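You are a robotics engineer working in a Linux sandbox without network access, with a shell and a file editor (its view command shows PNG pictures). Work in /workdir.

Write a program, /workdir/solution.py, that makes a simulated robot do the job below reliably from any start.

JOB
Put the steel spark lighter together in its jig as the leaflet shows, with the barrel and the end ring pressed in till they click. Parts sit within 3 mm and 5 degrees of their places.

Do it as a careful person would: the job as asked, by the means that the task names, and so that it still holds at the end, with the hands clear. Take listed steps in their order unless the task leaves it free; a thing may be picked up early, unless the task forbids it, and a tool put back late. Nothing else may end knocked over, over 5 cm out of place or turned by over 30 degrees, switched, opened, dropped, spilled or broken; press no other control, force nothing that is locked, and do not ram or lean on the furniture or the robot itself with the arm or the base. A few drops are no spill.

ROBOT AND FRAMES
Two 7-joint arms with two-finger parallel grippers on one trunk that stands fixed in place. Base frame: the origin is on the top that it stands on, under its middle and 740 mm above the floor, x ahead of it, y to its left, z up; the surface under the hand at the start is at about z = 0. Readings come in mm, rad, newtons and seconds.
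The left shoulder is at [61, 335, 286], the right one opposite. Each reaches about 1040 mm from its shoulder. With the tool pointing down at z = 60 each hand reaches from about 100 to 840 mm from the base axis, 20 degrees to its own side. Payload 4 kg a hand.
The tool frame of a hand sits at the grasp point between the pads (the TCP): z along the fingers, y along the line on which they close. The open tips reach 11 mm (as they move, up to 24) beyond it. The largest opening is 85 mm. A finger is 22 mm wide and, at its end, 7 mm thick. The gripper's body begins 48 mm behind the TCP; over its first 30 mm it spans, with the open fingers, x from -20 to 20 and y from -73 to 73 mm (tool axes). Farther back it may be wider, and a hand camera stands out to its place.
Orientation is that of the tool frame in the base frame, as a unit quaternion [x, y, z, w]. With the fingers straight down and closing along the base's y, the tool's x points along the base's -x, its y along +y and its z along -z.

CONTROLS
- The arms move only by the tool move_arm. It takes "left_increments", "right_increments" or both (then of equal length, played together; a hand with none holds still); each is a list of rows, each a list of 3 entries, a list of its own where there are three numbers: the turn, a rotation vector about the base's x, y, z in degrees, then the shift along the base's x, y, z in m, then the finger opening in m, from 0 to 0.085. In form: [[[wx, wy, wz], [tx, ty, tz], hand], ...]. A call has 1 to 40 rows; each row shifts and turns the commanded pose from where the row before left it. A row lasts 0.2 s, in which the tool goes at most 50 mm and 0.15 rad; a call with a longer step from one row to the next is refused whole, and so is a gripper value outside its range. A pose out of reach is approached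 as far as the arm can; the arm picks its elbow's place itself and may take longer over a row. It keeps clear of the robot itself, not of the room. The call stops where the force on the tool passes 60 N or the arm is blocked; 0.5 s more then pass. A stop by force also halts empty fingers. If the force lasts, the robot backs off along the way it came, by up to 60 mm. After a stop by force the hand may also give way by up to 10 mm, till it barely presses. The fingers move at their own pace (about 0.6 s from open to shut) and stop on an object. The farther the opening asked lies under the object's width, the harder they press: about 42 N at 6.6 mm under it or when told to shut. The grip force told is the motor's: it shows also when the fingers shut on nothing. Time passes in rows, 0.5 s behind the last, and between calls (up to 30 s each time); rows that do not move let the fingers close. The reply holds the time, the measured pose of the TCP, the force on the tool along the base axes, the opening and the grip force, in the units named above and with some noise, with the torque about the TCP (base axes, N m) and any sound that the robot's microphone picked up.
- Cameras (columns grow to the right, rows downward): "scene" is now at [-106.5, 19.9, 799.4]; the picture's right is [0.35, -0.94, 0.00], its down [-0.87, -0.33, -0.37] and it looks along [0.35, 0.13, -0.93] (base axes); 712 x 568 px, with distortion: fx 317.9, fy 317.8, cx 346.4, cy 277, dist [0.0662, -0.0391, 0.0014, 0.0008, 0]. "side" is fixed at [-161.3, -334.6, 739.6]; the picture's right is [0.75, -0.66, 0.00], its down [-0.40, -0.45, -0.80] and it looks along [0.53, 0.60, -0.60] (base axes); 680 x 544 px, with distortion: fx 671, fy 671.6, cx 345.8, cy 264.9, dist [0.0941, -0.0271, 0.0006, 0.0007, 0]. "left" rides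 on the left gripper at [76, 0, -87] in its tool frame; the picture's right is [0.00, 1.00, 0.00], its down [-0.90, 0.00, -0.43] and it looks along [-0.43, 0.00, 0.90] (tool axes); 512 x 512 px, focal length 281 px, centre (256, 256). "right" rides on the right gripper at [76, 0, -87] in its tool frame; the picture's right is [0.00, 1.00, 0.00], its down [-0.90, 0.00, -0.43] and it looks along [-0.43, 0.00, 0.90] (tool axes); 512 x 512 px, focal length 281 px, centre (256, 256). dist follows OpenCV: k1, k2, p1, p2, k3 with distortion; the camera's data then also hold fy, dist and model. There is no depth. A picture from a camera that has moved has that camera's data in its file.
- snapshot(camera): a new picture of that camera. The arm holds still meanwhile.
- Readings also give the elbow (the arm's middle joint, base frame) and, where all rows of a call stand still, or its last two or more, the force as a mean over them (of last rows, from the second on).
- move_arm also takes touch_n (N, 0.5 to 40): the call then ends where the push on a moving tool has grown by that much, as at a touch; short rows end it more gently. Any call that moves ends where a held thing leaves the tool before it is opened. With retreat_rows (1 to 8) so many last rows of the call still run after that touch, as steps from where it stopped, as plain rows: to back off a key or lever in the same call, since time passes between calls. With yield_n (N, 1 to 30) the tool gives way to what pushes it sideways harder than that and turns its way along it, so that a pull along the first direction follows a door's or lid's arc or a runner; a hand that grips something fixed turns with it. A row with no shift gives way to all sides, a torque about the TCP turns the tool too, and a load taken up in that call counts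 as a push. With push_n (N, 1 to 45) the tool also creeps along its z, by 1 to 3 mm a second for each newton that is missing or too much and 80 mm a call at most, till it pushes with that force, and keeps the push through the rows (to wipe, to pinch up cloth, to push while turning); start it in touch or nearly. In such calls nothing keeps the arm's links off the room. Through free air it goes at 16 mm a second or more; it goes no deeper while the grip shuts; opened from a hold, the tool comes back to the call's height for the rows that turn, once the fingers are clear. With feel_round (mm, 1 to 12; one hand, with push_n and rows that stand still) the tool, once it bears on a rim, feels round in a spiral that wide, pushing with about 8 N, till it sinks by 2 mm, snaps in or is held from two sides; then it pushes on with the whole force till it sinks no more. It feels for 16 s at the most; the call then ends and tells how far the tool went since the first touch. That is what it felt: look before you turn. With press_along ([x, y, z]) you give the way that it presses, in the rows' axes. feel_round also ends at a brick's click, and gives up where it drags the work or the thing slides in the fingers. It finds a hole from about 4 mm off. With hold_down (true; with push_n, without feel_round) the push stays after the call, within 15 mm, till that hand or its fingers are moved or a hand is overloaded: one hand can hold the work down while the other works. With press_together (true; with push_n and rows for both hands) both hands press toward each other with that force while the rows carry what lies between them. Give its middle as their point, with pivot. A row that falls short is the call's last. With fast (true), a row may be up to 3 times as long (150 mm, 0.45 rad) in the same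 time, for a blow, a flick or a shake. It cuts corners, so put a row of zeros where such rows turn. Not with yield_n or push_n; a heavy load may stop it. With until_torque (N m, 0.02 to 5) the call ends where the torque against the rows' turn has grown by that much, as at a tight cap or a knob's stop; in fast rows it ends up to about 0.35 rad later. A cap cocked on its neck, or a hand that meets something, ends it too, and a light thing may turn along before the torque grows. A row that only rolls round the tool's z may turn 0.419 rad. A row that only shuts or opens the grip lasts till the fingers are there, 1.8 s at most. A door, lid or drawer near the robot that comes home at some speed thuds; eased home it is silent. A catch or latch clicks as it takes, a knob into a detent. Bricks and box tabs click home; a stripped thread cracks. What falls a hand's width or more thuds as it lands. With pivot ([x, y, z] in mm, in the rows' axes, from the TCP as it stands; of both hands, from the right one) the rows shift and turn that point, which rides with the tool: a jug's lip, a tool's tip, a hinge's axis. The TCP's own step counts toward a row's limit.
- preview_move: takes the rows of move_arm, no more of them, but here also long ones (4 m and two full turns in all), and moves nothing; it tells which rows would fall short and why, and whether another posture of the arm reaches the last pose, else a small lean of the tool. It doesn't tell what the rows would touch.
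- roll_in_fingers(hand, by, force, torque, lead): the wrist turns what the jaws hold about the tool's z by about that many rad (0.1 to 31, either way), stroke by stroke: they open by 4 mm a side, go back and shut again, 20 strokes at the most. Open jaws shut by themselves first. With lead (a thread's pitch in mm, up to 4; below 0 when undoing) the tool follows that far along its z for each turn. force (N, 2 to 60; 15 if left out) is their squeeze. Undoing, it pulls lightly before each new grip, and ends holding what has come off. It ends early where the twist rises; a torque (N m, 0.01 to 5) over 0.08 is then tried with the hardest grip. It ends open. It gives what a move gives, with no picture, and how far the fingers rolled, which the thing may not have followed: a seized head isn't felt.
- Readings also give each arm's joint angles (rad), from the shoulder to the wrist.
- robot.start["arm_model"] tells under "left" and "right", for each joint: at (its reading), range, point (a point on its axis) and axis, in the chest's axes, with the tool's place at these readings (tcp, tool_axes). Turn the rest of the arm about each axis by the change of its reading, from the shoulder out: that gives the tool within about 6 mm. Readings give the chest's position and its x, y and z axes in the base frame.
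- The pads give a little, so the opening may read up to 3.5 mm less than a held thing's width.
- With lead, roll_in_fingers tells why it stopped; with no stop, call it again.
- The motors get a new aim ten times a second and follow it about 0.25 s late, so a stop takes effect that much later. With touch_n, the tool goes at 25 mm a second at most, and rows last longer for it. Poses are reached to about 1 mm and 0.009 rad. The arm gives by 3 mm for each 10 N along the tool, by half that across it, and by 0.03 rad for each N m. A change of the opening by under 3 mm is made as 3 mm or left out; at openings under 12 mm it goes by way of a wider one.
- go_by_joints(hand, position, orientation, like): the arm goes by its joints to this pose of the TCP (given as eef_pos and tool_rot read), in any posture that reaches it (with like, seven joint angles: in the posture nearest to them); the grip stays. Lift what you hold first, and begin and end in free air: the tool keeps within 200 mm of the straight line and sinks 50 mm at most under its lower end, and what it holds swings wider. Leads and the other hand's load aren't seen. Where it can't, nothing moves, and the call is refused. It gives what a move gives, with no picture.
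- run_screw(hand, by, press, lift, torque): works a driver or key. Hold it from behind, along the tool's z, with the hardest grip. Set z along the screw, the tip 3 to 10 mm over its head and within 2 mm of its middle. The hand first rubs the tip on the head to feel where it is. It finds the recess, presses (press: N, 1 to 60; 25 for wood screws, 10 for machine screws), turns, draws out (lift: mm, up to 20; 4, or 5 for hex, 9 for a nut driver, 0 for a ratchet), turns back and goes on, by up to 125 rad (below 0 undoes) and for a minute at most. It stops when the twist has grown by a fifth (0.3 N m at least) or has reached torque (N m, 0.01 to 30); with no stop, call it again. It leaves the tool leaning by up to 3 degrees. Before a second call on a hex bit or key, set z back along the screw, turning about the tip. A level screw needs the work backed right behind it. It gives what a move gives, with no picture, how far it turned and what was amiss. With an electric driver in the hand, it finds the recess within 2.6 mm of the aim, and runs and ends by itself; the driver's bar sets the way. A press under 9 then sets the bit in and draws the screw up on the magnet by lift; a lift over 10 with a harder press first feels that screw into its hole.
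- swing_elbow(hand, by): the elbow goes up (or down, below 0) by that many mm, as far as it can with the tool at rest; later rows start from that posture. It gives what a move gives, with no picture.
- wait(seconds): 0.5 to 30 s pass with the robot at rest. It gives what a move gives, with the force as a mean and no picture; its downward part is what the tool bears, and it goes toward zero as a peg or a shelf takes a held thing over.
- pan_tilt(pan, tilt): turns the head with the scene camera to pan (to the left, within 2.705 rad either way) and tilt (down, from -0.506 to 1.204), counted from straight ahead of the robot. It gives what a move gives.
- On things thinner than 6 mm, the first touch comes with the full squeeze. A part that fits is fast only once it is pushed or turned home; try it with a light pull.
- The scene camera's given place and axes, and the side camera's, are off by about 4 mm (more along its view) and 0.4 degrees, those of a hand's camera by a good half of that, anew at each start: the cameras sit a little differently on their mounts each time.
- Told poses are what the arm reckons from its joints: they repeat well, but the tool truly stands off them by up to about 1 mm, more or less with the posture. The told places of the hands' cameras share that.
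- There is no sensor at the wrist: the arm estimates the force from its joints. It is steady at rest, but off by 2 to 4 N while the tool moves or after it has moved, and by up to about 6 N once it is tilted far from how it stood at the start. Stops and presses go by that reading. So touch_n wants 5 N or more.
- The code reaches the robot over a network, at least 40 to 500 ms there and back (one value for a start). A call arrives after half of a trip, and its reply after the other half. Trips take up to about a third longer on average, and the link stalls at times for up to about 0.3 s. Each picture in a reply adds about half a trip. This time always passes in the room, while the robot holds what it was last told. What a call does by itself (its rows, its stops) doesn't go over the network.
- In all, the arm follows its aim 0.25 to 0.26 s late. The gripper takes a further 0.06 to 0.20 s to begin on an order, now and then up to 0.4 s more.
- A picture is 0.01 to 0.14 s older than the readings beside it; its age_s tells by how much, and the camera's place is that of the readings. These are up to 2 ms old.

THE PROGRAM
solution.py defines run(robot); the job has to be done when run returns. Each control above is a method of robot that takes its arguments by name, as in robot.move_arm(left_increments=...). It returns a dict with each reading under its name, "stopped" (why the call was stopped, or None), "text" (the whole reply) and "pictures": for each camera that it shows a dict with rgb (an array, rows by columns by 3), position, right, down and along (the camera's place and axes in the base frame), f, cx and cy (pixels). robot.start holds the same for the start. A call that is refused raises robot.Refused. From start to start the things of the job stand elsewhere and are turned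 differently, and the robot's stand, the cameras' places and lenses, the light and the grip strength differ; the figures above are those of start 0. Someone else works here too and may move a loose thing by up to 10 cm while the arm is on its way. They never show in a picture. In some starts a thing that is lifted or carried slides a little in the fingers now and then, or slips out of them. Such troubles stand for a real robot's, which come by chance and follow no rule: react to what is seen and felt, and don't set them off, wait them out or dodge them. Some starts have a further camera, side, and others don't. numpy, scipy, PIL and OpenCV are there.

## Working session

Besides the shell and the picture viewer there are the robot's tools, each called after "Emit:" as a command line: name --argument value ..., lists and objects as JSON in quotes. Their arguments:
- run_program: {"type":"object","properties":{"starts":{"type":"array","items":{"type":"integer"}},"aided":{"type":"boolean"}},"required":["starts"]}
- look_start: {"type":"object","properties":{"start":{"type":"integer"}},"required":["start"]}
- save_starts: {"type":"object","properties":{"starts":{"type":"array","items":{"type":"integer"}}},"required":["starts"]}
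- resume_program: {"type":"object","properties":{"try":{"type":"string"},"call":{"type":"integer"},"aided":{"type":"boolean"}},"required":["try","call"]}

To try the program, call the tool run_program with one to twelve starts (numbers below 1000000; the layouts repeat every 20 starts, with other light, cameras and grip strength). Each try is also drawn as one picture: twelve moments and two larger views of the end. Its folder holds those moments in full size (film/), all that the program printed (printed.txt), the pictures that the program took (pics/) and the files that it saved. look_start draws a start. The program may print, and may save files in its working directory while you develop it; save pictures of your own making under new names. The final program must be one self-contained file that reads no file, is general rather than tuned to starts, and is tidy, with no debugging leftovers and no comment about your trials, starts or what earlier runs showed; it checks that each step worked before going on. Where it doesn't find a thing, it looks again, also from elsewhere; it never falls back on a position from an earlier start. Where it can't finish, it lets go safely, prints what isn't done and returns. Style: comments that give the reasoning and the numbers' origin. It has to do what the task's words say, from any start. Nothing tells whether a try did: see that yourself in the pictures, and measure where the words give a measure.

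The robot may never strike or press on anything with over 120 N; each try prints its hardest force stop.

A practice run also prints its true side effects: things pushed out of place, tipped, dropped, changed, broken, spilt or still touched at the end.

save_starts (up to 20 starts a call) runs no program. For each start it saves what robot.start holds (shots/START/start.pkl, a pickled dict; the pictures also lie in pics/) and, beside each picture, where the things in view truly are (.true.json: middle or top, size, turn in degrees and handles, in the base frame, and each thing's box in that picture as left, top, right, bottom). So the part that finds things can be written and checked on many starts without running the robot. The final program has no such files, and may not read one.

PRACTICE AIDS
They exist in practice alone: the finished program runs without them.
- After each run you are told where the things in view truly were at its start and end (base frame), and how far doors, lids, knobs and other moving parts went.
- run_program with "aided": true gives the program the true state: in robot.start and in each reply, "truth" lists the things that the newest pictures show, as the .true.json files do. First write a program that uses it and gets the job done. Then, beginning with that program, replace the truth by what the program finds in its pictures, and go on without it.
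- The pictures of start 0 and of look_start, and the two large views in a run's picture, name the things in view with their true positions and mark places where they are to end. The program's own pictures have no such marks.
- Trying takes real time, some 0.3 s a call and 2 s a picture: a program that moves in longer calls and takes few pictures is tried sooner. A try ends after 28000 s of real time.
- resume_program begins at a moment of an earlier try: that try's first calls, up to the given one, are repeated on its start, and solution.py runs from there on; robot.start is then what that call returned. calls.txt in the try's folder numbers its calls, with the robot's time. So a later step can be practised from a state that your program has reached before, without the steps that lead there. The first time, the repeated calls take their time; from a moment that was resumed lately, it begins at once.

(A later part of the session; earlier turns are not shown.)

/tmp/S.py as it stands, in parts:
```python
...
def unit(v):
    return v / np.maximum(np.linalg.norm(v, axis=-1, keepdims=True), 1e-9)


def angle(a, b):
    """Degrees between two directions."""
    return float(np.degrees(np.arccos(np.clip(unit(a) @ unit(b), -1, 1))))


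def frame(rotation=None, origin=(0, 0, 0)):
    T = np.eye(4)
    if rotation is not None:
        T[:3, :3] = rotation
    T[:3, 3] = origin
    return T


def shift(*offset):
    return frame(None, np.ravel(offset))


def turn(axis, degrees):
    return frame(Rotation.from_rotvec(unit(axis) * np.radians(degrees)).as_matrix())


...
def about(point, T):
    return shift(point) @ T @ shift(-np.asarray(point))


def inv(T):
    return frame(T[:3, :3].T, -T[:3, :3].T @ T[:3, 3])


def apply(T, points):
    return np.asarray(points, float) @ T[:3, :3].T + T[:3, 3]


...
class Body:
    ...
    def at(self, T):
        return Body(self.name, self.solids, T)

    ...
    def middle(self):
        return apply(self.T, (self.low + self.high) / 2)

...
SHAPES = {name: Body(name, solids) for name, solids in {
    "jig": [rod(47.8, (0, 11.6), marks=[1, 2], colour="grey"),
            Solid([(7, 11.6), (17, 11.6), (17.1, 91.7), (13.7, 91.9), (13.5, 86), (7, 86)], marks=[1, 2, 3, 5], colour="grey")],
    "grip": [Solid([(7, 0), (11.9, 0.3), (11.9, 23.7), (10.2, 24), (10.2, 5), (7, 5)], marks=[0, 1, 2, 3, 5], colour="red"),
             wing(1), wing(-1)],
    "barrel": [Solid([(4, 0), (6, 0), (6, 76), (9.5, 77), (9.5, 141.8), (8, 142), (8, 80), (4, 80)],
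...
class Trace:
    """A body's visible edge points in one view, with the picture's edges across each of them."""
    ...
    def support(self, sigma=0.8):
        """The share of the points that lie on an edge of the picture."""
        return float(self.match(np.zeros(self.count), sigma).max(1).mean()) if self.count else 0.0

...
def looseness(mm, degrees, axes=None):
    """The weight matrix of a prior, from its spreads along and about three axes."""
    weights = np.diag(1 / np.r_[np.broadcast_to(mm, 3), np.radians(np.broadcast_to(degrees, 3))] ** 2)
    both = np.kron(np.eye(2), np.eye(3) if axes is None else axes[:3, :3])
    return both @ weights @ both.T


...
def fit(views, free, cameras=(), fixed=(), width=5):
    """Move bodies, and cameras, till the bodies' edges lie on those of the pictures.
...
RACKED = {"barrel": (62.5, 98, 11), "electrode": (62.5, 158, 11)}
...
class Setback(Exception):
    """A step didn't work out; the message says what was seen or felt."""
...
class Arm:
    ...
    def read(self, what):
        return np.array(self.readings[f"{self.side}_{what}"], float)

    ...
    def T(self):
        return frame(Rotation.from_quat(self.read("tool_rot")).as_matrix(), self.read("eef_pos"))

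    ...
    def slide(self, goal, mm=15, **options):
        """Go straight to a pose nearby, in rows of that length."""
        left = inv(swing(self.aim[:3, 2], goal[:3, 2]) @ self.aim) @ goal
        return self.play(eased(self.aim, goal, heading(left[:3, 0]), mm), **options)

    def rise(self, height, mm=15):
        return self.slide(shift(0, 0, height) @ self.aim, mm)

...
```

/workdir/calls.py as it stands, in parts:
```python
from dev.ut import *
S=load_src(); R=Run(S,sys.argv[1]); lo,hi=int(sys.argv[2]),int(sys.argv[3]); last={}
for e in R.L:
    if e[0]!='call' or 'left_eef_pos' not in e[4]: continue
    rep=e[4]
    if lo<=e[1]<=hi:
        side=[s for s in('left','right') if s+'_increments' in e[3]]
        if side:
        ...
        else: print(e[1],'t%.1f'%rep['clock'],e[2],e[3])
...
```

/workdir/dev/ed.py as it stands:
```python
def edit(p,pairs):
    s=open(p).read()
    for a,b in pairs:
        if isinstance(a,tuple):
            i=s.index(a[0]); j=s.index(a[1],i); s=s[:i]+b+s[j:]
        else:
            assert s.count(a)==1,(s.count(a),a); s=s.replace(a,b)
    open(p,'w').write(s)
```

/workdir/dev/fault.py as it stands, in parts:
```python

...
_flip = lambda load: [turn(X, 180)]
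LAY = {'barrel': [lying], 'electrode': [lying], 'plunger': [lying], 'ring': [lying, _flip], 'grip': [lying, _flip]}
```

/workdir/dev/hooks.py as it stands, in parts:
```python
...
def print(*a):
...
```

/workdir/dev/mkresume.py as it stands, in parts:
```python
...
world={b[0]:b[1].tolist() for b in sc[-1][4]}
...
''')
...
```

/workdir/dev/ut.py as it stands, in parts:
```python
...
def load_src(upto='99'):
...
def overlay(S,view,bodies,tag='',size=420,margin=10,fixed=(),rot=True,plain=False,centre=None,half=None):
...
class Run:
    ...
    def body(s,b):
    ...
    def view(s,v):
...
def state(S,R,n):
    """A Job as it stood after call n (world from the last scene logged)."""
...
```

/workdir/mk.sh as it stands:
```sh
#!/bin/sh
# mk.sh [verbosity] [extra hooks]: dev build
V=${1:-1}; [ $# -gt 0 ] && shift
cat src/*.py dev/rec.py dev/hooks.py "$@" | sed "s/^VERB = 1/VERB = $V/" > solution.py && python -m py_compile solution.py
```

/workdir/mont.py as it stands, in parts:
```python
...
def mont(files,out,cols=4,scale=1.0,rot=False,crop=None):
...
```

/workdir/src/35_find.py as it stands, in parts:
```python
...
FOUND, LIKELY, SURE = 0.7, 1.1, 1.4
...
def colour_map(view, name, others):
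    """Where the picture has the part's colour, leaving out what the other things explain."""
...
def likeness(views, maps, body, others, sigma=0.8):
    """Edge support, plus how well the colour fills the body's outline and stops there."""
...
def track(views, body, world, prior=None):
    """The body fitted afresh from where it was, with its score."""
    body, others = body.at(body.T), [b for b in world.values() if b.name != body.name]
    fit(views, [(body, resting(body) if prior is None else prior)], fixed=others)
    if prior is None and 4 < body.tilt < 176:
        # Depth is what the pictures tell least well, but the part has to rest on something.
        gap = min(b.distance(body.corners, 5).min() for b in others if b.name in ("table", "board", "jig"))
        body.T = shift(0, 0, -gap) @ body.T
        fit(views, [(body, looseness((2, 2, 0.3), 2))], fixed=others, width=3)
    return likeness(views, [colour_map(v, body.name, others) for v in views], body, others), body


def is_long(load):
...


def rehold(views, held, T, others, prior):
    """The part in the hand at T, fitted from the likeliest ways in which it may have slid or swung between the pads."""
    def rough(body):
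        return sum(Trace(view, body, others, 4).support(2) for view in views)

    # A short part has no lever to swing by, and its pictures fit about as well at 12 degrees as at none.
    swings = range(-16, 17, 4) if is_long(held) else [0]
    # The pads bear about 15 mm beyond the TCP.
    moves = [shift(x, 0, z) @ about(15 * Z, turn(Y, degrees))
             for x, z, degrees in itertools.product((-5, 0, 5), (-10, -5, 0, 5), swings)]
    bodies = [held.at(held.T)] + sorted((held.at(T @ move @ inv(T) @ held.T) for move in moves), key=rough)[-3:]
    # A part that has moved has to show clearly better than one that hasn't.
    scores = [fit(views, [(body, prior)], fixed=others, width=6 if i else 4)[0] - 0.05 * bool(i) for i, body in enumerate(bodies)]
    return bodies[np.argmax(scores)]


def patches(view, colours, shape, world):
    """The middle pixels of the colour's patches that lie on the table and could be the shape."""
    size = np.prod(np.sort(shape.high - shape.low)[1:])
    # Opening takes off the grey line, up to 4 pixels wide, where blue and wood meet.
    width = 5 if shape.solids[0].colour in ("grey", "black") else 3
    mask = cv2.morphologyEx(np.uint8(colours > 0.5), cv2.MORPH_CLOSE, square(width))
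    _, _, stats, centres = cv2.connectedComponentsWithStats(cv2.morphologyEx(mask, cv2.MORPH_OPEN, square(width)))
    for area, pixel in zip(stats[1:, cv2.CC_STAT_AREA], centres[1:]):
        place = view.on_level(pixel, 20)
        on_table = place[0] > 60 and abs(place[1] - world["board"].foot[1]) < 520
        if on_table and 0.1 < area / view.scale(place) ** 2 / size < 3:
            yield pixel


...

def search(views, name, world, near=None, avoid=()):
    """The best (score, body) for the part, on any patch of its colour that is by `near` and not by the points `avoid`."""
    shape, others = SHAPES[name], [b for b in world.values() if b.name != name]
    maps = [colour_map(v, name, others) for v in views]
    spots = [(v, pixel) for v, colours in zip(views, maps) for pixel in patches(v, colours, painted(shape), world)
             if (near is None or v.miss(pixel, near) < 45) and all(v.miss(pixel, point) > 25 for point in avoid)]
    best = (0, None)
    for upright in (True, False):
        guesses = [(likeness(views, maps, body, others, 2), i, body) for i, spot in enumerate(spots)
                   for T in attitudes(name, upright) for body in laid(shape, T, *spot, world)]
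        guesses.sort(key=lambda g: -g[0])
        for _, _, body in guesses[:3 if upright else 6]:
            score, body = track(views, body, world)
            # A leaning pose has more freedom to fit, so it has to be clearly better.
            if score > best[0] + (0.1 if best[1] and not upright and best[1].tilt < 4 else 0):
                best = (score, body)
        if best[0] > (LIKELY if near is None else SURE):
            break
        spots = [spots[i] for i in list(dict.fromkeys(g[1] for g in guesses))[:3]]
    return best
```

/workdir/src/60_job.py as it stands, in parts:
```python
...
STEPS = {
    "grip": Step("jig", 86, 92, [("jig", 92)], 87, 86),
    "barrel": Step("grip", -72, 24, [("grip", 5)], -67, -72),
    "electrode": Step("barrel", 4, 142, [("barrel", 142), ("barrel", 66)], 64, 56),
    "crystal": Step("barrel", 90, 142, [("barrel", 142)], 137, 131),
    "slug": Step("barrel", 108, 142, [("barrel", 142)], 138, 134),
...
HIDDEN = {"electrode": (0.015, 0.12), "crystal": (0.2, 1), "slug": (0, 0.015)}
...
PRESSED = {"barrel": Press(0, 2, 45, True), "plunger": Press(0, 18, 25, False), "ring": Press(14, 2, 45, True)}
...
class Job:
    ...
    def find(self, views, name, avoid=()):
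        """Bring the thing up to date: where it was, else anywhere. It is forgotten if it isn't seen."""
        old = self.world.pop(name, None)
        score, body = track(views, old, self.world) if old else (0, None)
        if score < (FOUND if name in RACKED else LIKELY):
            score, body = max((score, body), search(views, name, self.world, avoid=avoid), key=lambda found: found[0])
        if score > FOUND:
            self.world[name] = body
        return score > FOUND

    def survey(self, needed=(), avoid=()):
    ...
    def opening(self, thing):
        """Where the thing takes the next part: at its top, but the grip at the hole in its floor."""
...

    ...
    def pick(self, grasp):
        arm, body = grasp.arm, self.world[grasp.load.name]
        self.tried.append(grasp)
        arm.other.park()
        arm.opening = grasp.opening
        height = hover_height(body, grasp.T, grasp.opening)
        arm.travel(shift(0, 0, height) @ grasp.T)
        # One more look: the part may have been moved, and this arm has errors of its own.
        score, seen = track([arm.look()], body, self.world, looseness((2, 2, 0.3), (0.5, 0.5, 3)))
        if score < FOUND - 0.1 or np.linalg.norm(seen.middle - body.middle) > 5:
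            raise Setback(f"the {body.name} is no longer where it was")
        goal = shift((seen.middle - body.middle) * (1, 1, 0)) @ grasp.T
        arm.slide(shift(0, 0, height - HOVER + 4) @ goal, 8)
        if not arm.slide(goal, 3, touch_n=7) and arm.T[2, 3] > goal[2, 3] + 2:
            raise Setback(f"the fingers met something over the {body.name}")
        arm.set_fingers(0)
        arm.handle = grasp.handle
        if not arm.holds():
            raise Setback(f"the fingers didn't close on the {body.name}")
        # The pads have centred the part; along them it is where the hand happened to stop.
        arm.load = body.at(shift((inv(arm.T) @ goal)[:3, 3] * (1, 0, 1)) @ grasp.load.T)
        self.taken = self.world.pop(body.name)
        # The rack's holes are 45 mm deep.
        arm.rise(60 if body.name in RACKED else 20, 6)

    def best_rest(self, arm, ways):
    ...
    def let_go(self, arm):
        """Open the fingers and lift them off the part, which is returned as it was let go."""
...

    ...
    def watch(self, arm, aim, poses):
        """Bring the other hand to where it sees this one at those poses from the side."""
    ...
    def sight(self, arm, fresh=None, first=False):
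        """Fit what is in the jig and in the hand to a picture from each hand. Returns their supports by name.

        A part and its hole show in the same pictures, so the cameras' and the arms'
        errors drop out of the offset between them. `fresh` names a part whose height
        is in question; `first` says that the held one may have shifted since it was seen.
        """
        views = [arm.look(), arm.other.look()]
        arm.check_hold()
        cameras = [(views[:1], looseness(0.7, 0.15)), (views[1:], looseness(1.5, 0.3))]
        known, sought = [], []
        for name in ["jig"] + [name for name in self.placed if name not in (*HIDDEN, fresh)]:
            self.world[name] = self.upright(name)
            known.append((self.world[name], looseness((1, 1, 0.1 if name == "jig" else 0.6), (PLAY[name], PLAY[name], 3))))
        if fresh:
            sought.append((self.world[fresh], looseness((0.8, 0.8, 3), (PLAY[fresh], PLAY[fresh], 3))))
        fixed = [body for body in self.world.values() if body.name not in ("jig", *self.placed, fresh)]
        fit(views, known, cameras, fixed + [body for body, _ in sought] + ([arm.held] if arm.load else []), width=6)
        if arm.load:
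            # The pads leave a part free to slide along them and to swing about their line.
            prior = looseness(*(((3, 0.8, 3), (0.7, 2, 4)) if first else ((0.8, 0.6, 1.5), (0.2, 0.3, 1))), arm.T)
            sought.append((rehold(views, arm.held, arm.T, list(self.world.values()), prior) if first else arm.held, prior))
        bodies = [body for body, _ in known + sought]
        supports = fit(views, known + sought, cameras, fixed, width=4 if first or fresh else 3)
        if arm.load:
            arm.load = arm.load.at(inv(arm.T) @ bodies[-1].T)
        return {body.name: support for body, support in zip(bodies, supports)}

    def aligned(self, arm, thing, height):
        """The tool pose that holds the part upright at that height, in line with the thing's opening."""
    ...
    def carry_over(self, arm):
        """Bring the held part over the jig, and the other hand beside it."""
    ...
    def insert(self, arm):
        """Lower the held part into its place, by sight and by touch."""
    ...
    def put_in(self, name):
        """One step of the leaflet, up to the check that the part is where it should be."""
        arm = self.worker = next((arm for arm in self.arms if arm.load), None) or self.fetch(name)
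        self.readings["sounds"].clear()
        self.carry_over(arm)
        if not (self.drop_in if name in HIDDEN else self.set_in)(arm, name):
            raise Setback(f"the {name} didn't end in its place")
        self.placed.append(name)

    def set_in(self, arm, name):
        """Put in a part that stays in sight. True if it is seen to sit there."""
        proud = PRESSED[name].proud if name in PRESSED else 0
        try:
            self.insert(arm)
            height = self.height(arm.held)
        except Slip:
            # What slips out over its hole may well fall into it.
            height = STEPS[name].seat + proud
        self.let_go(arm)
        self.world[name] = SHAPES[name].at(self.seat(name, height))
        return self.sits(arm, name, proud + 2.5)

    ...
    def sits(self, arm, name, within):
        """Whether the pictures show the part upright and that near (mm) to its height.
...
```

View /workdir/a.png

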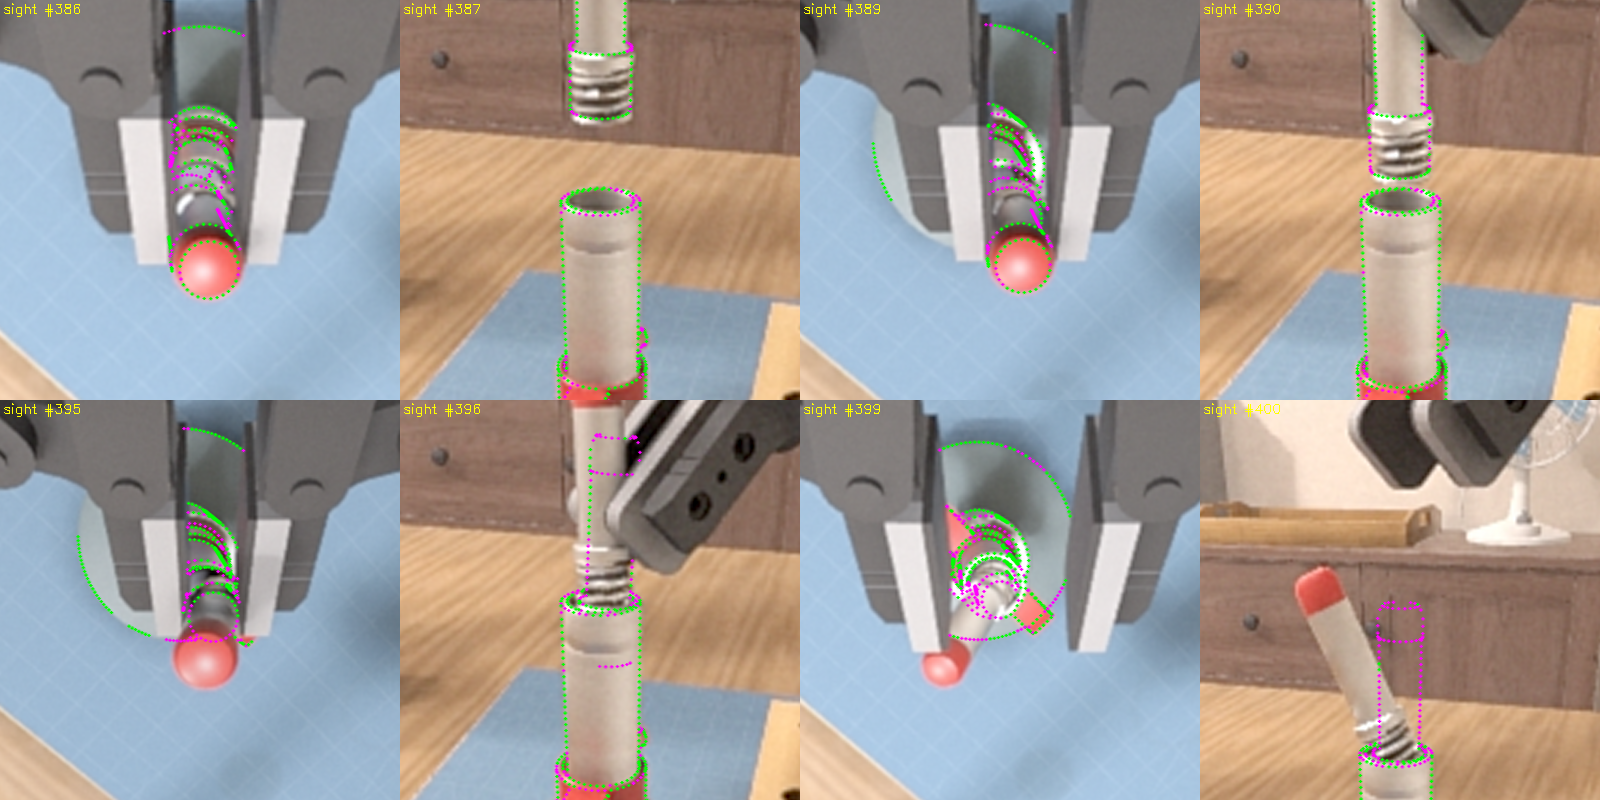

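```bash
cd /workdir; export OMP_NUM_THREADS=1; cat > t35.py <<'EOF'
from dev.ut import *
import itertools
S=load_src(); R=Run(S,'runs/043_start42'); sc=[e for e in R.L if e[0]=='scene' and e[1] in('pick','sight')]
ims=[]
for p,e in zip(sc,sc[1:]):
    if e[2] not in (387,390,396): continue
    T0=state(S,R,p[2]).arms[0].T; T=state(S,R,e[2]).arms[0].T
    held=S.SHAPES['plunger'].at(T@S.inv(T0)@p[5][0][1]); V=[R.view(v) for v in e[3]]; W=[R.body(b) for b in e[4]]
    prior=S.looseness((3,.8,3),(.7,2,4),T); o=e[6]['plunger']
    rough=lambda b:sum(S.Trace(v,b,W,4).support(2) for v in V)
    al=T[:3,:3].T@held.axis; ac=np.cross(S.Y,al)
    mk=lambda a,x,g: held.at(T@S.shift(a*al+x*ac)@S.about(15*S.Z,S.turn(S.Y,g))@S.inv(T)@held.T)
    moves=list(itertools.product(range(-5,21,5),(-5,0,5),range(-16,17,4)))
    c=[(0,0,0)]+sorted(moves,key=lambda m:rough(mk(*m)))[-4:]
    print(e[2],o['centre'],o['tilt'],'before',held.middle.round(1),'%.1f'%held.tilt,'logged',R.body(e[5][0]).middle.round(1),R.body(e[5][0]).axis)
    for i,m in enumerate(c):
        b=mk(*m); r=rough(b); s=S.fit(V,[(b,prior)],fixed=W,width=6 if i else 4)[0]; print('  ',m,'rough %.2f'%r,'%.2f'%s,[(S.Trace(v,b,W,2).count,round(S.Trace(v,b,W,2).support(),2)) for v in V],b.middle.round(1),'tilt %.1f'%b.tilt,b.axis)
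        if i in(0,4):
            for v in V: ims.append(overlay(S,v,[b],'%d %s'%(e[2],m),330,margin=10,fixed=W))
mont(ims,'a.png',4)
EOF
python t35.py
```

```text
387 [316.0, 120.0, 213.0] 1 before [316.2 119.8 213.4] 0.2 logged [316.2 120.7 214.9] [ 0.03 -0.06  1.  ]
   (0, 0, 0) rough 1.20 0.43 [(144, 0.41), (132, 0.46)] [316.2 120.5 214.9] tilt 3.8 [ 0.04 -0.06  1.  ]
   (-5, 0, -4) rough 0.96 0.32 [(147, 0.32), (130, 0.32)] [316.8 119.4 206.3] tilt 3.8 [-0.02 -0.06  1.  ]
   (0, 0, -4) rough 0.98 0.44 [(156, 0.35), (131, 0.55)] [316.5 119.3 213.9] tilt 0.6 [-0.01  0.01  1.  ]
   (0, 0, 4) rough 1.02 0.43 [(145, 0.41), (132, 0.45)] [316.2 120.5 215. ] tilt 3.7 [ 0.04 -0.05  1.  ]
   (0, 0, 0) rough 1.20 0.42 [(139, 0.39), (132, 0.46)] [316.2 120.7 214.9] tilt 3.8 [ 0.03 -0.06  1.  ]
390 [316.0, 118.0, 200.0] 4 before [316.1 119.5 201.8] 0.1 logged [315.7 119.6 201.9] [-0.  0.  1.]
   (0, 0, 0) rough 1.12 0.39 [(132, 0.32), (128, 0.46)] [315.9 119.9 201.7] tilt 1.3 [-0.01 -0.02  1.  ]
   (0, 0, 4) rough 0.92 0.38 [(127, 0.31), (128, 0.46)] [315.7 120.1 201.8] tilt 0.9 [-0.01 -0.01  1.  ]
   (-5, 0, -8) rough 0.93 0.33 [(120, 0.29), (126, 0.37)] [316.1 119.4 193.9] tilt 4.6 [-0.08 -0.01  1.  ]
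   (0, 0, -4) rough 1.10 0.34 [(138, 0.38), (130, 0.3)] [316.6 120.1 201.6] tilt 3.7 [-0.06 -0.02  1.  ]
   (0, 0, 0) rough 1.12 0.39 [(128, 0.32), (126, 0.46)] [315.7 120.2 201.7] tilt 1.7 [-0.01 -0.03  1.  ]
396 [316.0, 119.0, 193.0] 7 before [316.3 119.3 176.9] 0.1 logged [318.2 120.9 179.5] [0.03 0.1  0.99]
   (0, 0, 0) rough 0.72 0.24 [(105, 0.27), (86, 0.21)] [317.3 120.  176. ] tilt 3.9 [-0.06  0.03  1.  ]
   (10, 5, 8) rough 0.85 0.34 [(117, 0.39), (102, 0.28)] [318.2 121.2 185.4] tilt 7.2 [0.05 0.12 0.99]
   (10, 0, -4) rough 0.87 0.33 [(139, 0.33), (112, 0.33)] [316.9 120.9 186.4] tilt 4.8 [-0.08 -0.03  1.  ]
   (10, 0, 0) rough 0.92 0.37 [(142, 0.35), (114, 0.38)] [316.8 119.  185.8] tilt 4.1 [-0.06  0.04  1.  ]
   (5, 5, 8) rough 0.94 0.38 [(115, 0.53), (98, 0.2)] [319.2 121.5 185.2] tilt 7.4 [0.08 0.1  0.99]
```

View /workdir/a.png

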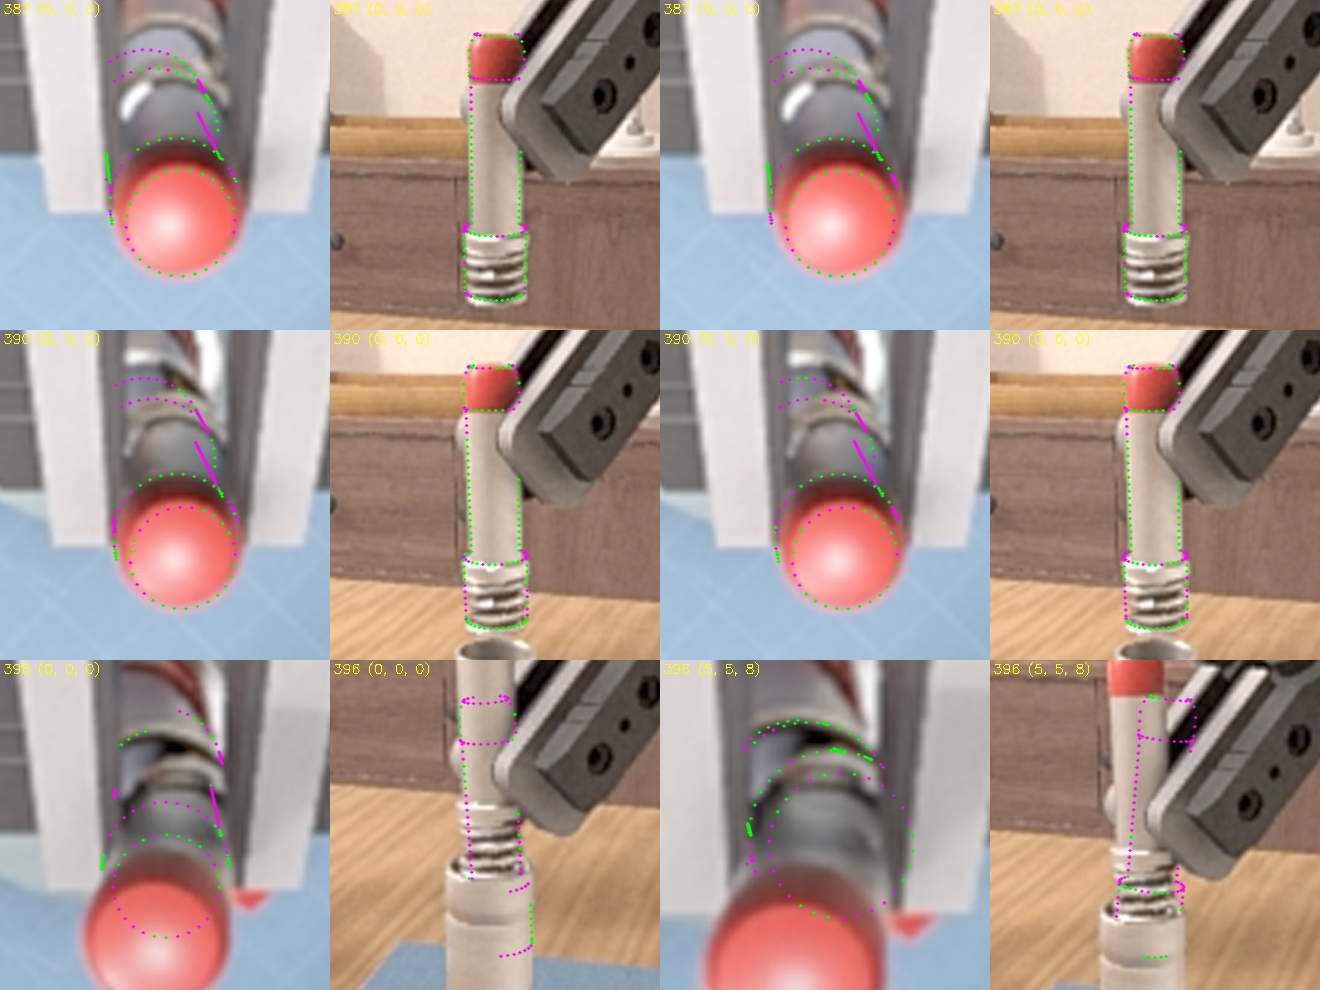

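```bash
cd /workdir; export OMP_NUM_THREADS=1; cat > t36.py <<'EOF'
from dev.ut import *
for d in sorted(glob.glob('runs/0[234]*')):
    try: L=pickle.load(open(d+'/log.pkl','rb'))
    except Exception: continue
    o=[]
    for e in L:
        if e[0]=='call' and e[2]=='move_arm' and e[3].get('touch_n')==18:
            s='left' if 'left_increments' in e[3] else 'right'
            o.append('%.0f%s'%(e[4][s+'_force'][2],'S' if e[4]['stopped'] else '')); gf=e[4][s+'_finger_force']
    if o: print(d[5:],' '.join(o),'grip %.0f'%gf,end=' | ')
EOF
python t36.py
```

```text
023_start103 4 10 11 grip 44 | 023_start109 7 15 17 grip 38 | 025_start130 2 6 5 grip 38 | 025_start132 4 11 11 grip 30 | 026_start130 2 7 7 grip 38 | 027_start126 4 12 12 grip 39 | 027_start133 5 9 10 grip 30 | 028_start115 2 5 5 grip 36 | 028_start120 3 9 8 grip 35 | 029_start108 4 14 13 grip 31 | 029_start114 4 9 8 grip 33 | 030_start101 3 12 15 grip 33 | 030_start107 5 10 11 grip 29 | 031_start110 3 13 15 grip 38 | 031_start133 5 9 9 grip 31 | 032_start102 6 7 9 grip 36 | 032_start104 5 10 8 grip 45 | 033_start105 4 10 9 grip 37 | 033_start116 3 11 13 grip 44 | 034_start119 2 11 12 grip 31 | 035_start118 3 7 7 grip 33 | 035_start67 4 10 9 grip 32 | 037_start118 1 6 7 grip 33 | 042_start213 4 13 13 grip 30 | 043_start42 12 23 26 grip 43 | 043_start48 5 8 8 grip 41 | 
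```

```bash
cd /workdir; export OMP_NUM_THREADS=1; cp -r src /tmp/src_old; cat > /tmp/e.py <<'EOF'
import sys; sys.path.insert(0,'dev')
from ed import edit
edit('src/35_find.py',[(("def rehold(views","def patches("),'''def pad_frame(T, held):
    """Where the pads bear, 15 mm beyond the TCP, with y on the line on which they close and z along the part."""
    across = unit(np.cross(T[:3, 1], held.axis))
    return frame(np.column_stack([across, T[:3, 1], np.cross(across, T[:3, 1])]), apply(T, 15 * Z))


def rehold(views, held, pads, others, prior):
    """The held part, fitted from the likeliest ways in which it may have slid or swung between the pads."""
    # Edges tell badly how far the plunger has slid along itself, but its red cap shows it.
    maps = [colour_map(view, held.name, others) * (held.name == "plunger") for view in views]
    # A short part has no lever to swing by, and its pictures fit about as well at 12 degrees as at none.
    slides, swings = (range(-5, 21, 5), range(-16, 17, 4)) if is_long(held) else ((-5, 0, 5, 10), [0])
    guesses = [held.at(pads @ shift(x, 0, z) @ turn(Y, degrees) @ inv(pads) @ held.T)
               for x, z, degrees in itertools.product((-5, 0, 5), slides, swings)]
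    bodies = [held.at(held.T)] + sorted(guesses, key=lambda body: likeness(views, maps, body, others, 2))[-3:]
    for i, body in enumerate(bodies):
        fit(views, [(body, prior)], fixed=others, width=6 if i else 4)
    # A part that has moved has to show clearly better than one that hasn't.
    return max(bodies, key=lambda body: likeness(views, maps, body, others) + 0.05 * (body is bodies[0]))


''')])
edit('src/60_job.py',[(("            prior = looseness(*(((3, 0.8, 3)","        bodies = [body for body, _ in known + sought]"),'''            held, pads = arm.held, pad_frame(arm.T, arm.held)
            prior = looseness(*(((3, 0.8, 3), (0.7, 2, 4)) if first else ((0.8, 0.6, 1.5), (0.2, 0.3, 1))), pads)
            sought.append((rehold(views, held, pads, list(self.world.values()), prior) if first else held, prior))
''')])
EOF
python /tmp/e.py; cat > t37.py <<'EOF'
"""old and new rehold on every logged sight with a held part (first ones and the plunger's last)"""
from dev.ut import *
import types,time
S=load_src(); O=types.ModuleType('O'); exec(''.join(open(f).read() for f in sorted(glob.glob('/tmp/src_old/*.py'))),O.__dict__)
res={}
for d in sorted(sum((glob.glob('runs/'+p) for p in sys.argv[1:]),[])):
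    try: R=Run(S,d)
    except Exception: continue
    sc=[e for e in R.L if e[0]=='scene' and len(e)>6 and e[1] in('pick','sight')]
    for p,e,nx in zip(sc,sc[1:],sc[2:]):
        if e[1]!='sight' or not e[5] or not p[5] or e[5][0][0] not in e[6]: continue
        n=e[5][0][0]
        if not (p[1]=='pick' or n=='plunger' and not nx[5]): continue
        k=e[3][0]['n'][1]=='right'; T0=state(S,R,p[2]).arms[k].T; T=state(S,R,e[2]).arms[k].T
        held=S.SHAPES[n].at(T@S.inv(T0)@p[5][0][1]); V=[R.view(v) for v in e[3]]; W=[R.body(b) for b in e[4]]; o=e[6][n]
        P=S.pad_frame(T,held); out=[]
        for M,F in ((O,T),(S,P)):
            pr=S.looseness((3,.8,3),(.7,2,4),F); t=time.time(); b=M.rehold(V,held,F,W,pr); S.fit(V,[(b,pr)],fixed=W,width=4)
            out+=[np.linalg.norm(b.middle-o['centre']),abs(b.tilt-min(o['tilt'],180-o['tilt'])),time.time()-t]
        res.setdefault(n,[]).append(out)
        if max(out[0],out[3])>3 or max(out[1],out[4])>2.6: print(d[5:],n,e[2],'pitch %.0f'%S.angle(held.axis,-T[:3,2]),'old %.1f mm %.1f deg | new %.1f mm %.1f deg'%(out[0],out[1],out[3],out[4]),flush=True)
for n,r in res.items(): print(n,len(r),np.mean(r,0))
EOF
timeout 570 python t37.py '043*' '042*' '03[0-7]*'
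```

```text
030_start107 crystal 187 pitch 10 old 0.7 mm 2.6 deg | new 0.7 mm 2.7 deg
030_start107 plunger 305 pitch 88 old 1.1 mm 3.2 deg | new 1.1 mm 3.2 deg
031_start110 slug 243 pitch 0 old 0.8 mm 2.6 deg | new 0.8 mm 2.6 deg
031_start133 slug 209 pitch 10 old 2.3 mm 5.0 deg | new 2.3 mm 5.0 deg
034_start119 slug 198 pitch 0 old 0.4 mm 2.6 deg | new 0.4 mm 2.6 deg
035_start67 slug 224 pitch 0 old 1.2 mm 2.8 deg | new 1.2 mm 2.8 deg
043_start42 crystal 286 pitch 10 old 0.2 mm 3.4 deg | new 0.2 mm 3.4 deg
043_start42 slug 324 pitch 0 old 1.2 mm 4.3 deg | new 1.2 mm 4.3 deg
043_start42 plunger 387 pitch 45 old 2.0 mm 3.2 deg | new 2.0 mm 0.2 deg
043_start42 plunger 396 pitch 46 old 13.8 mm 1.3 deg | new 1.9 mm 2.7 deg
043_start48 grip 70 pitch 0 old 5.6 mm 3.8 deg | new 5.6 mm 3.8 deg
043_start48 barrel 123 pitch 45 old 18.2 mm 15.7 deg | new 20.5 mm 15.5 deg
043_start48 electrode 201 pitch 90 old 14.8 mm 3.6 deg | new 25.8 mm 5.8 deg
043_start48 crystal 241 pitch 0 old 7.1 mm 5.9 deg | new 7.1 mm 5.9 deg
043_start48 slug 276 pitch 0 old 2.3 mm 3.3 deg | new 2.3 mm 3.3 deg
043_start48 plunger 338 pitch 45 old 4.8 mm 9.2 deg | new 5.8 mm 0.2 deg
043_start48 plunger 347 pitch 46 old 10.3 mm 3.1 deg | new 8.0 mm 6.0 deg
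043_start48 ring 395 pitch 0 old 3.3 mm 0.9 deg | new 3.3 mm 0.9 deg
grip 15 [1.44 1.   1.22 1.43 1.   1.38]
barrel 15 [2.26 1.29 3.35 2.41 1.28 5.06]
electrode 15 [2.08 0.75 2.32 2.81 0.9  3.55]
crystal 15 [1.44 1.78 0.46 1.44 1.78 0.53]
slug 15 [1.22 2.3  0.36 1.22 2.19 0.42]
plunger 30 [2.02 1.14 2.39 1.57 0.88 3.72]
ring 14 [1.24 0.76 0.62 1.24 0.77 0.71]
```

```bash
cd /workdir; export OMP_NUM_THREADS=1; cat > /tmp/e.py <<'EOF'
import sys; sys.path.insert(0,'dev')
from ed import edit
edit('src/35_find.py',[
('''if b.name in ("table", "board", "jig"))''','''if b.name in ("table", "board", "jig", "barrel"))'''),
('''def search(views''','''def perched(views, name, world):
    """The best (score, body) for the part hanging askew in the barrel's mouth."""
    others = list(world.values())
    maps = [colour_map(view, name, others) for view in views]
    guesses = [SHAPES[name].at(shift(world["barrel"].top) @ turn(Z, way) @ turn(X, tilt))
               for way, tilt in itertools.product(range(0, 360, 15), (10, 20, 30))]
    return track(views, max(guesses, key=lambda body: likeness(views, maps, body, others, 2)), world)


def search(views''')])
edit('src/60_job.py',[('''        if score > FOUND:
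            self.world[name] = body
        return score > FOUND
''','''        if score <= FOUND and name == "plunger" and "slug" in self.placed:
            score, body = perched(views, name, self.world)
        if score > FOUND:
            self.world[name] = body
        return score > FOUND
''')])
EOF
python /tmp/e.py; cat > t38.py <<'EOF'
from dev.ut import *
S=load_src(); R=Run(S,'runs/043_start42')
for e in R.L:
    if e[0]=='scene' and e[1]=='survey' and e[2] in(410,423):
        W={b[0]:R.body(b) for b in e[4]}; V=[R.view(v) for v in e[3]]
        for i in range(0,len(V),2):
            s,b=S.perched(V[i:i+2],'plunger',W); print(e[2],i,'%.2f'%s,b.middle,b.tilt,e[6]['plunger']['centre'],e[6]['plunger']['tilt'])
R=Run(S,'runs/042_start213')
for e in R.L:
    if e[0]=='scene' and e[1]=='survey' and e[2]>200:
        W={b[0]:R.body(b) for b in e[4] if b[0]!='plunger'}; V=[R.view(v) for v in e[3]]
        s,b=S.perched(V,'plunger',W); print('nothing there:',e[2],'%.2f'%s,b.middle,b.tilt)
EOF
python t38.py; python dev/mkresume.py 043_start42 400 grip,barrel,electrode,crystal,slug; ./mk.sh 2 /tmp/resume.py
```

```text
410 0 0.98 [307.36 118.32 190.2 ] 21.093516999658622 [306.0, 119.0, 187.0] 25
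423 0 1.35 [305.79 120.05 187.48] 25.05393116028764 [306.0, 119.0, 187.0] 25
423 2 0.00 [315.63 114.74 192.74] 9.999999999999975 [306.0, 119.0, 187.0] 25
423 4 1.34 [305.77 119.58 187.43] 23.474974849115743 [306.0, 119.0, 187.0] 25
nothing there: 228 0.26 [321.81  81.77 189.41] 34.34745119197518
['table', 'robot', 'board', 'leaflet', 'wall', 'jig', 'ring', 'grip', 'barrel', 'plunger'] ['left', 'right']
```

Emit:
resume_program --try "043_start42" --call 398 --aided true

```text
start 42: the program ran to its end; ended at 1377 s after 189 calls; force stops 0; side effects: none; picture: runs/044_start42/film.png
truly, at the start (base frame, mm): finger grip middle [218.0, 72.0, 23.0], turned -31.0 degrees; long electrode middle [368.0, 278.0, 54.0], turned -90.0 degrees; piezo crystal middle [243.0, -33.0, 20.0], turned 150.0 degrees; striker slug middle [436.0, 93.0, 7.0], turned -175.0 degrees; push plunger middle [421.0, 137.0, 37.0], turned -18.0 degrees; steel barrel middle [367.0, 218.0, 82.0], turned -90.0 degrees; end ring middle [199.0, -38.0, 17.0], turned -175.0 degrees; upright jig middle [315.0, 120.0, 57.0], turned -90.0 degrees; spark lighter leaflet middle [569.0, 106.0, 133.0], turned -91.0 degrees; spark lighter board middle [305.0, 120.0, 28.0], turned -90.0 degrees
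truly, at the end (base frame, mm): finger grip middle [385.0, 1.0, 23.0], turned 174.0 degrees; long electrode middle [387.0, 13.0, 22.0], turned -5.0 degrees; piezo crystal middle [382.0, -39.0, 22.0], turned 174.0 degrees; striker slug middle [391.0, -76.0, 18.0], turned -94.0 degrees; push plunger middle [268.0, 19.0, 37.0], turned -168.0 degrees; steel barrel middle [387.0, 14.0, 23.0], turned -5.0 degrees; end ring middle [199.0, -38.0, 17.0], turned -175.0 degrees
Setback with the plunger: the plunger or the barrel doesn't show where it should.
Setback with the plunger: the plunger or the barrel doesn't show where it should.
Setback with the plunger: the plunger or the barrel doesn't show where it should.
Setback with the plunger: the plunger or the barrel doesn't show where it should.
Setback with the plunger: the plunger or the barrel doesn't show where it should.
Setback with the plunger: the plunger or the barrel doesn't show where it should.
Setback with the plunger: the plunger or the barrel doesn't show where it should.
Setback with the plunger: the plunger or the barrel doesn't show where it should.
Not done: the plunger couldn't be put in its place. Not in the jig: plunger, ring.
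END t=1377 calls=189 cpu=119
```

```bash
cd /workdir; export OMP_NUM_THREADS=1; head -12 runs/044_start42/trace.txt | cut -c1-170; python calls.py 044_start42 12 30 | cut -c1-170; PLAIN=1 SZ=330 COLS=5 HALF=110 python sc.py 044_start42 inspect,pick,sight 0 34
```

```text
#8 t889 survey 2 missing []
#13 t899 inspect plunger right [307. 120. 187.] tilt 25 e[ 1.   1.  -0.2]/25
#21 t917  pick right cost 1.7 lean 25 pitch 0 gap 10.8
#28 t930  sight plunger h 164.2 off [-0.03 -0.21] tilt 2.0 wing 3.0 sup [0.6  0.21 0.26 0.51] e[ 1.2 -0.5  1.7]/0
#28 t930 Setback with the plunger: the plunger or the barrel doesn't show where it should.
#36 t950 survey 2 missing []
#42 t964  sight plunger h 160.9 off [-0.08 -1.45] tilt 0.7 wing 4.1 sup [0.65 0.13 0.05 0.53] e[0.9 0.2 1.5]/2
#42 t964 Setback with the plunger: the plunger or the barrel doesn't show where it should.
#50 t984 survey 2 missing []
#56 t1019  set down right ['lying', 'standing', '<lambda>'] F [1.5 1.6 0.4]
#60 t1025 inspect plunger right [234. 220.  38.] tilt 0 e[ 1.  -0.   0.5]/0
#67 t1040  pick right cost 0.3 lean 0 pitch 0 gap 10.8
12 t899.0 r 8 ask [-78.1   44.88   0.13] w [ 0.1 -0.  -0. ] err [-0.4   0.02  0.47] p [274.8 152.6 270.4] F [2.1, 0.5, 0.3] gap 85.2 {} 
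14 t903.1 r 10 ask [  6.03 -10.66  -4.23] w [-3.1 -8.3 39.5] err [-0.33 -0.54 -0.47] p [280.5 141.4 265.7] F [1.1, 3.0, 1.2] gap 26.9 {} 
15 t905.6 r 9 ask [  6.1  -10.6   -4.13] w [-8.8 -8.2 38.6] err [ 0.2   0.1  -0.57] p [286.8 130.9 261. ] F [2.5, 0.8, 1.6] gap 26.9 {} 
16 t908.4 r 10 ask [  6.03 -10.64  -4.01] w [-14.3  -8.1  36.9] err [-0.73 -0.36  0.31] p [292.1 119.9 257.3] F [1.9, 2.5, 2.4] gap 26.9 {} 
18 t910.2 r 5 ask [ -0.5   -0.22 -15.91] w [-0.  -0.  -0.1] err [0.2  0.62 0.61] p [291.8 120.3 242. ] F [1.2, 1.6, 2.1] gap 26.9 {} 
19 t913.2 r 12 ask [  0.09  -0.07 -24.77] w [-0.1 -0.  -0. ] err [ 0.11 -0.33 -0.53] p [292.  119.9 216.7] F [0.9, 1.0, 2.1] gap 26.9 {'touch_n': 7} 
20 t914.8 r 3 ask [0. 0. 0.] w [0. 0. 0.] err [-0.1  0.  -0.1] p [291.9 119.9 216.6] F [0.7, 1.1, 1.7] gap 10.8 {} 
21 t916.8 r 7 ask [ 0.  0. 20.] w [0. 0. 0.] err [ 0.4  0.1 -0.1] p [292.3 120.  236.5] F [2.3, 2.3, -0.6] gap 10.8 {} 
22 t919.9 r 11 ask [ 7.95 -0.14  3.52] w [ 19.7   7.9 -51. ] err [-0.55  0.64 -0.82] p [299.7 120.5 239.2] F [-0.2, 1.7, 0.0] gap 10.8 {} 
23 t922.5 r 10 ask [ 8.04 -0.31  3.78] w [ 12.1   8.1 -53.3] err [ 0.06 -0.09 -0.08] p [307.8 120.1 242.9] F [1.7, 0.4, 0.7] gap 10.8 {} 
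24 t925.3 r 11 ask [ 8.   -0.24  3.74] w [  4.2   8.3 -54.4] err [ 0.1  -0.16  0.36] p [315.9 119.7 247. ] F [2.4, 1.2, 0.7] gap 10.8 {} 
25 t927.9 l 9 ask [  19.41 -150.63  -42.72] w [-16.6  16.3  29.2] err [ 0.29 -0.67 -0.58] p [359.3 378.7 267.1] F [1.3, -0.5, -1.8] gap 84.7 {} 
26 t930.4 l 9 ask [  19.41 -150.46  -42.65] w [-11.3  25.5  24.7] err [0.09 0.46 0.35] p [378.8 228.7 224.8] F [1.0, 1.8, 1.6] gap 84.7 {} 
29 t936.9 l 9 ask [ 0.  0. 70.] w [0. 0. 0.] err [-0.5  0.2  0.7] p [378.3 228.9 295.5] F [1.8, -0.4, -1.0] gap 84.7 {} 
30 t939.1 r 8 ask [ 0.  0. 50.] w [ 0. -0.  0.] err [ 0.1 -0.1  0.1] p [315.8 119.6 297.2] F [2.3, 0.9, -2.1] gap 10.8 {} 
```

View /workdir/a.png

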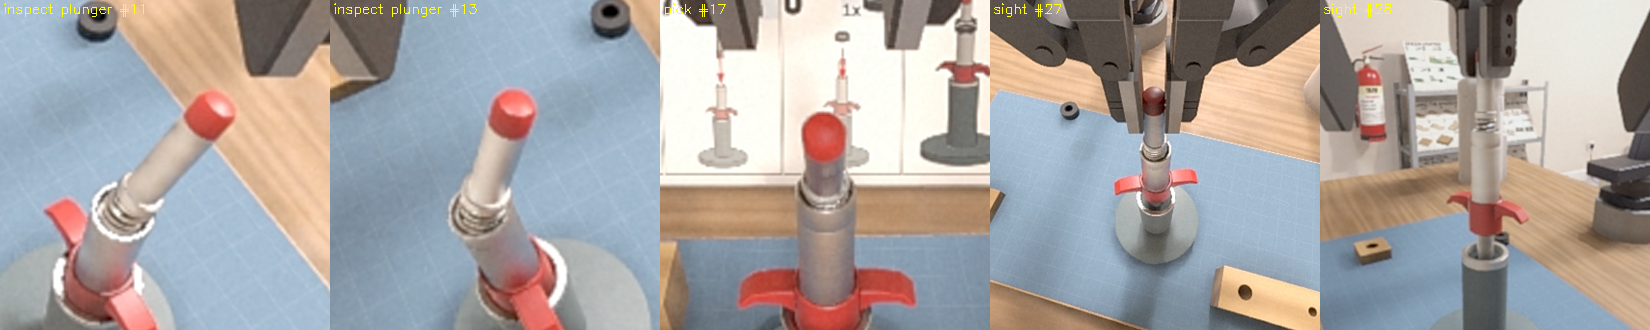

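```bash
cd /workdir; export OMP_NUM_THREADS=1; cat > /tmp/e.py <<'EOF'
import sys; sys.path.insert(0,'dev')
from ed import edit
edit('src/60_job.py',[
('''        # The rack's holes are 45 mm deep.
        arm.rise(60 if body.name in RACKED else 20, 6)
''','''        if not self.wedged(body):
            # The rack's holes are 45 mm deep.
            arm.rise(60 if body.name in RACKED else 20, 6)

    def wedged(self, body):
        """Whether it is the plunger with its foot in the barrel. It sticks there, so lifting it would lift the lighter."""
        return body.name == "plunger" and np.linalg.norm((body.foot - self.opening("barrel"))[:2]) < 10 and self.height(body) < 145
'''),
(('''        self.carry_over(arm)
        if not (self.drop_in''','''    def set_in(self, arm, name):'''),'''        if self.wedged(arm.held):
            done = self.right_up(arm, name)
        else:
            self.carry_over(arm)
            done = (self.drop_in if name in HIDDEN else self.set_in)(arm, name)
        if not done:
            raise Setback(f"the {name} didn't end in its place")
        self.placed.append(name)

    def right_up(self, arm, name):
        """Turn a wedged part upright about its foot, and push it on. True if it is then seen to sit there."""
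        height = self.height(arm.held)
        arm.slide(self.aligned(arm, "barrel", height), 2)
        arm.slide(self.aligned(arm, "barrel", min(height, STEPS[name].let_go)), 1.2, touch_n=18)
        self.world[name] = self.let_go(arm)
        self.watch(arm, self.opening("barrel"), [arm.T])
        return self.sits(arm, name, PRESSED[name].proud + 2.5)

''')])
EOF
python /tmp/e.py; ./mk.sh 2 /tmp/resume.py
```

```text
(no output)
```

Emit:
resume_program --try "043_start42" --call 398 --aided true

```text
start 42: the program ran to its end; ended at 1078 s after 106 calls; force stops 0; side effects: none; picture: runs/045_start42/film.png
truly, at the start (base frame, mm): finger grip middle [218.0, 72.0, 23.0], turned -31.0 degrees; long electrode middle [368.0, 278.0, 54.0], turned -90.0 degrees; piezo crystal middle [243.0, -33.0, 20.0], turned 150.0 degrees; striker slug middle [436.0, 93.0, 7.0], turned -175.0 degrees; push plunger middle [421.0, 137.0, 37.0], turned -18.0 degrees; steel barrel middle [367.0, 218.0, 82.0], turned -90.0 degrees; end ring middle [199.0, -38.0, 17.0], turned -175.0 degrees; upright jig middle [315.0, 120.0, 57.0], turned -90.0 degrees; spark lighter leaflet middle [569.0, 106.0, 133.0], turned -91.0 degrees; spark lighter board middle [305.0, 120.0, 28.0], turned -90.0 degrees
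truly, at the end (base frame, mm): finger grip middle [316.0, 120.0, 109.0], turned 89.0 degrees; push plunger middle [315.0, 119.0, 173.0], turned 113.0 degrees; steel barrel middle [316.0, 120.0, 96.0], turned -120.0 degrees; end ring middle [316.0, 120.0, 165.0], turned -161.0 degrees
   #87 t=1053 ['stopped in row 7 (left hand): the held thing left the tool; the commanded pose is now the measured one']
The lighter is put together, and the barrel and the ring have clicked.
END t=1078 calls=106 cpu=21
```

```bash
cd /workdir; python - <<'EOF'
import sys; sys.path.insert(0,'dev')
from ed import edit
edit('dev/fault.py',[(("_flip = ","LAY = {"),'''def _at(t): return lambda load: [turn(load.T[1, :3] * (1, 1, 0), s * t) for s in (1, -1)]
'''),("LAY = {'barrel': [lying], 'electrode': [lying], 'plunger': [lying], 'ring': [lying, _flip], 'grip': [lying, _flip]}",
"LAY = {'crystal': [lying], 'slug': [lying], 'plunger': [lying], 'ring': [_at(75), _at(150)], 'grip': [lying, _at(150)]}")])
EOF
./mk.sh 2 dev/fault.py
```

```text
(no output)
```

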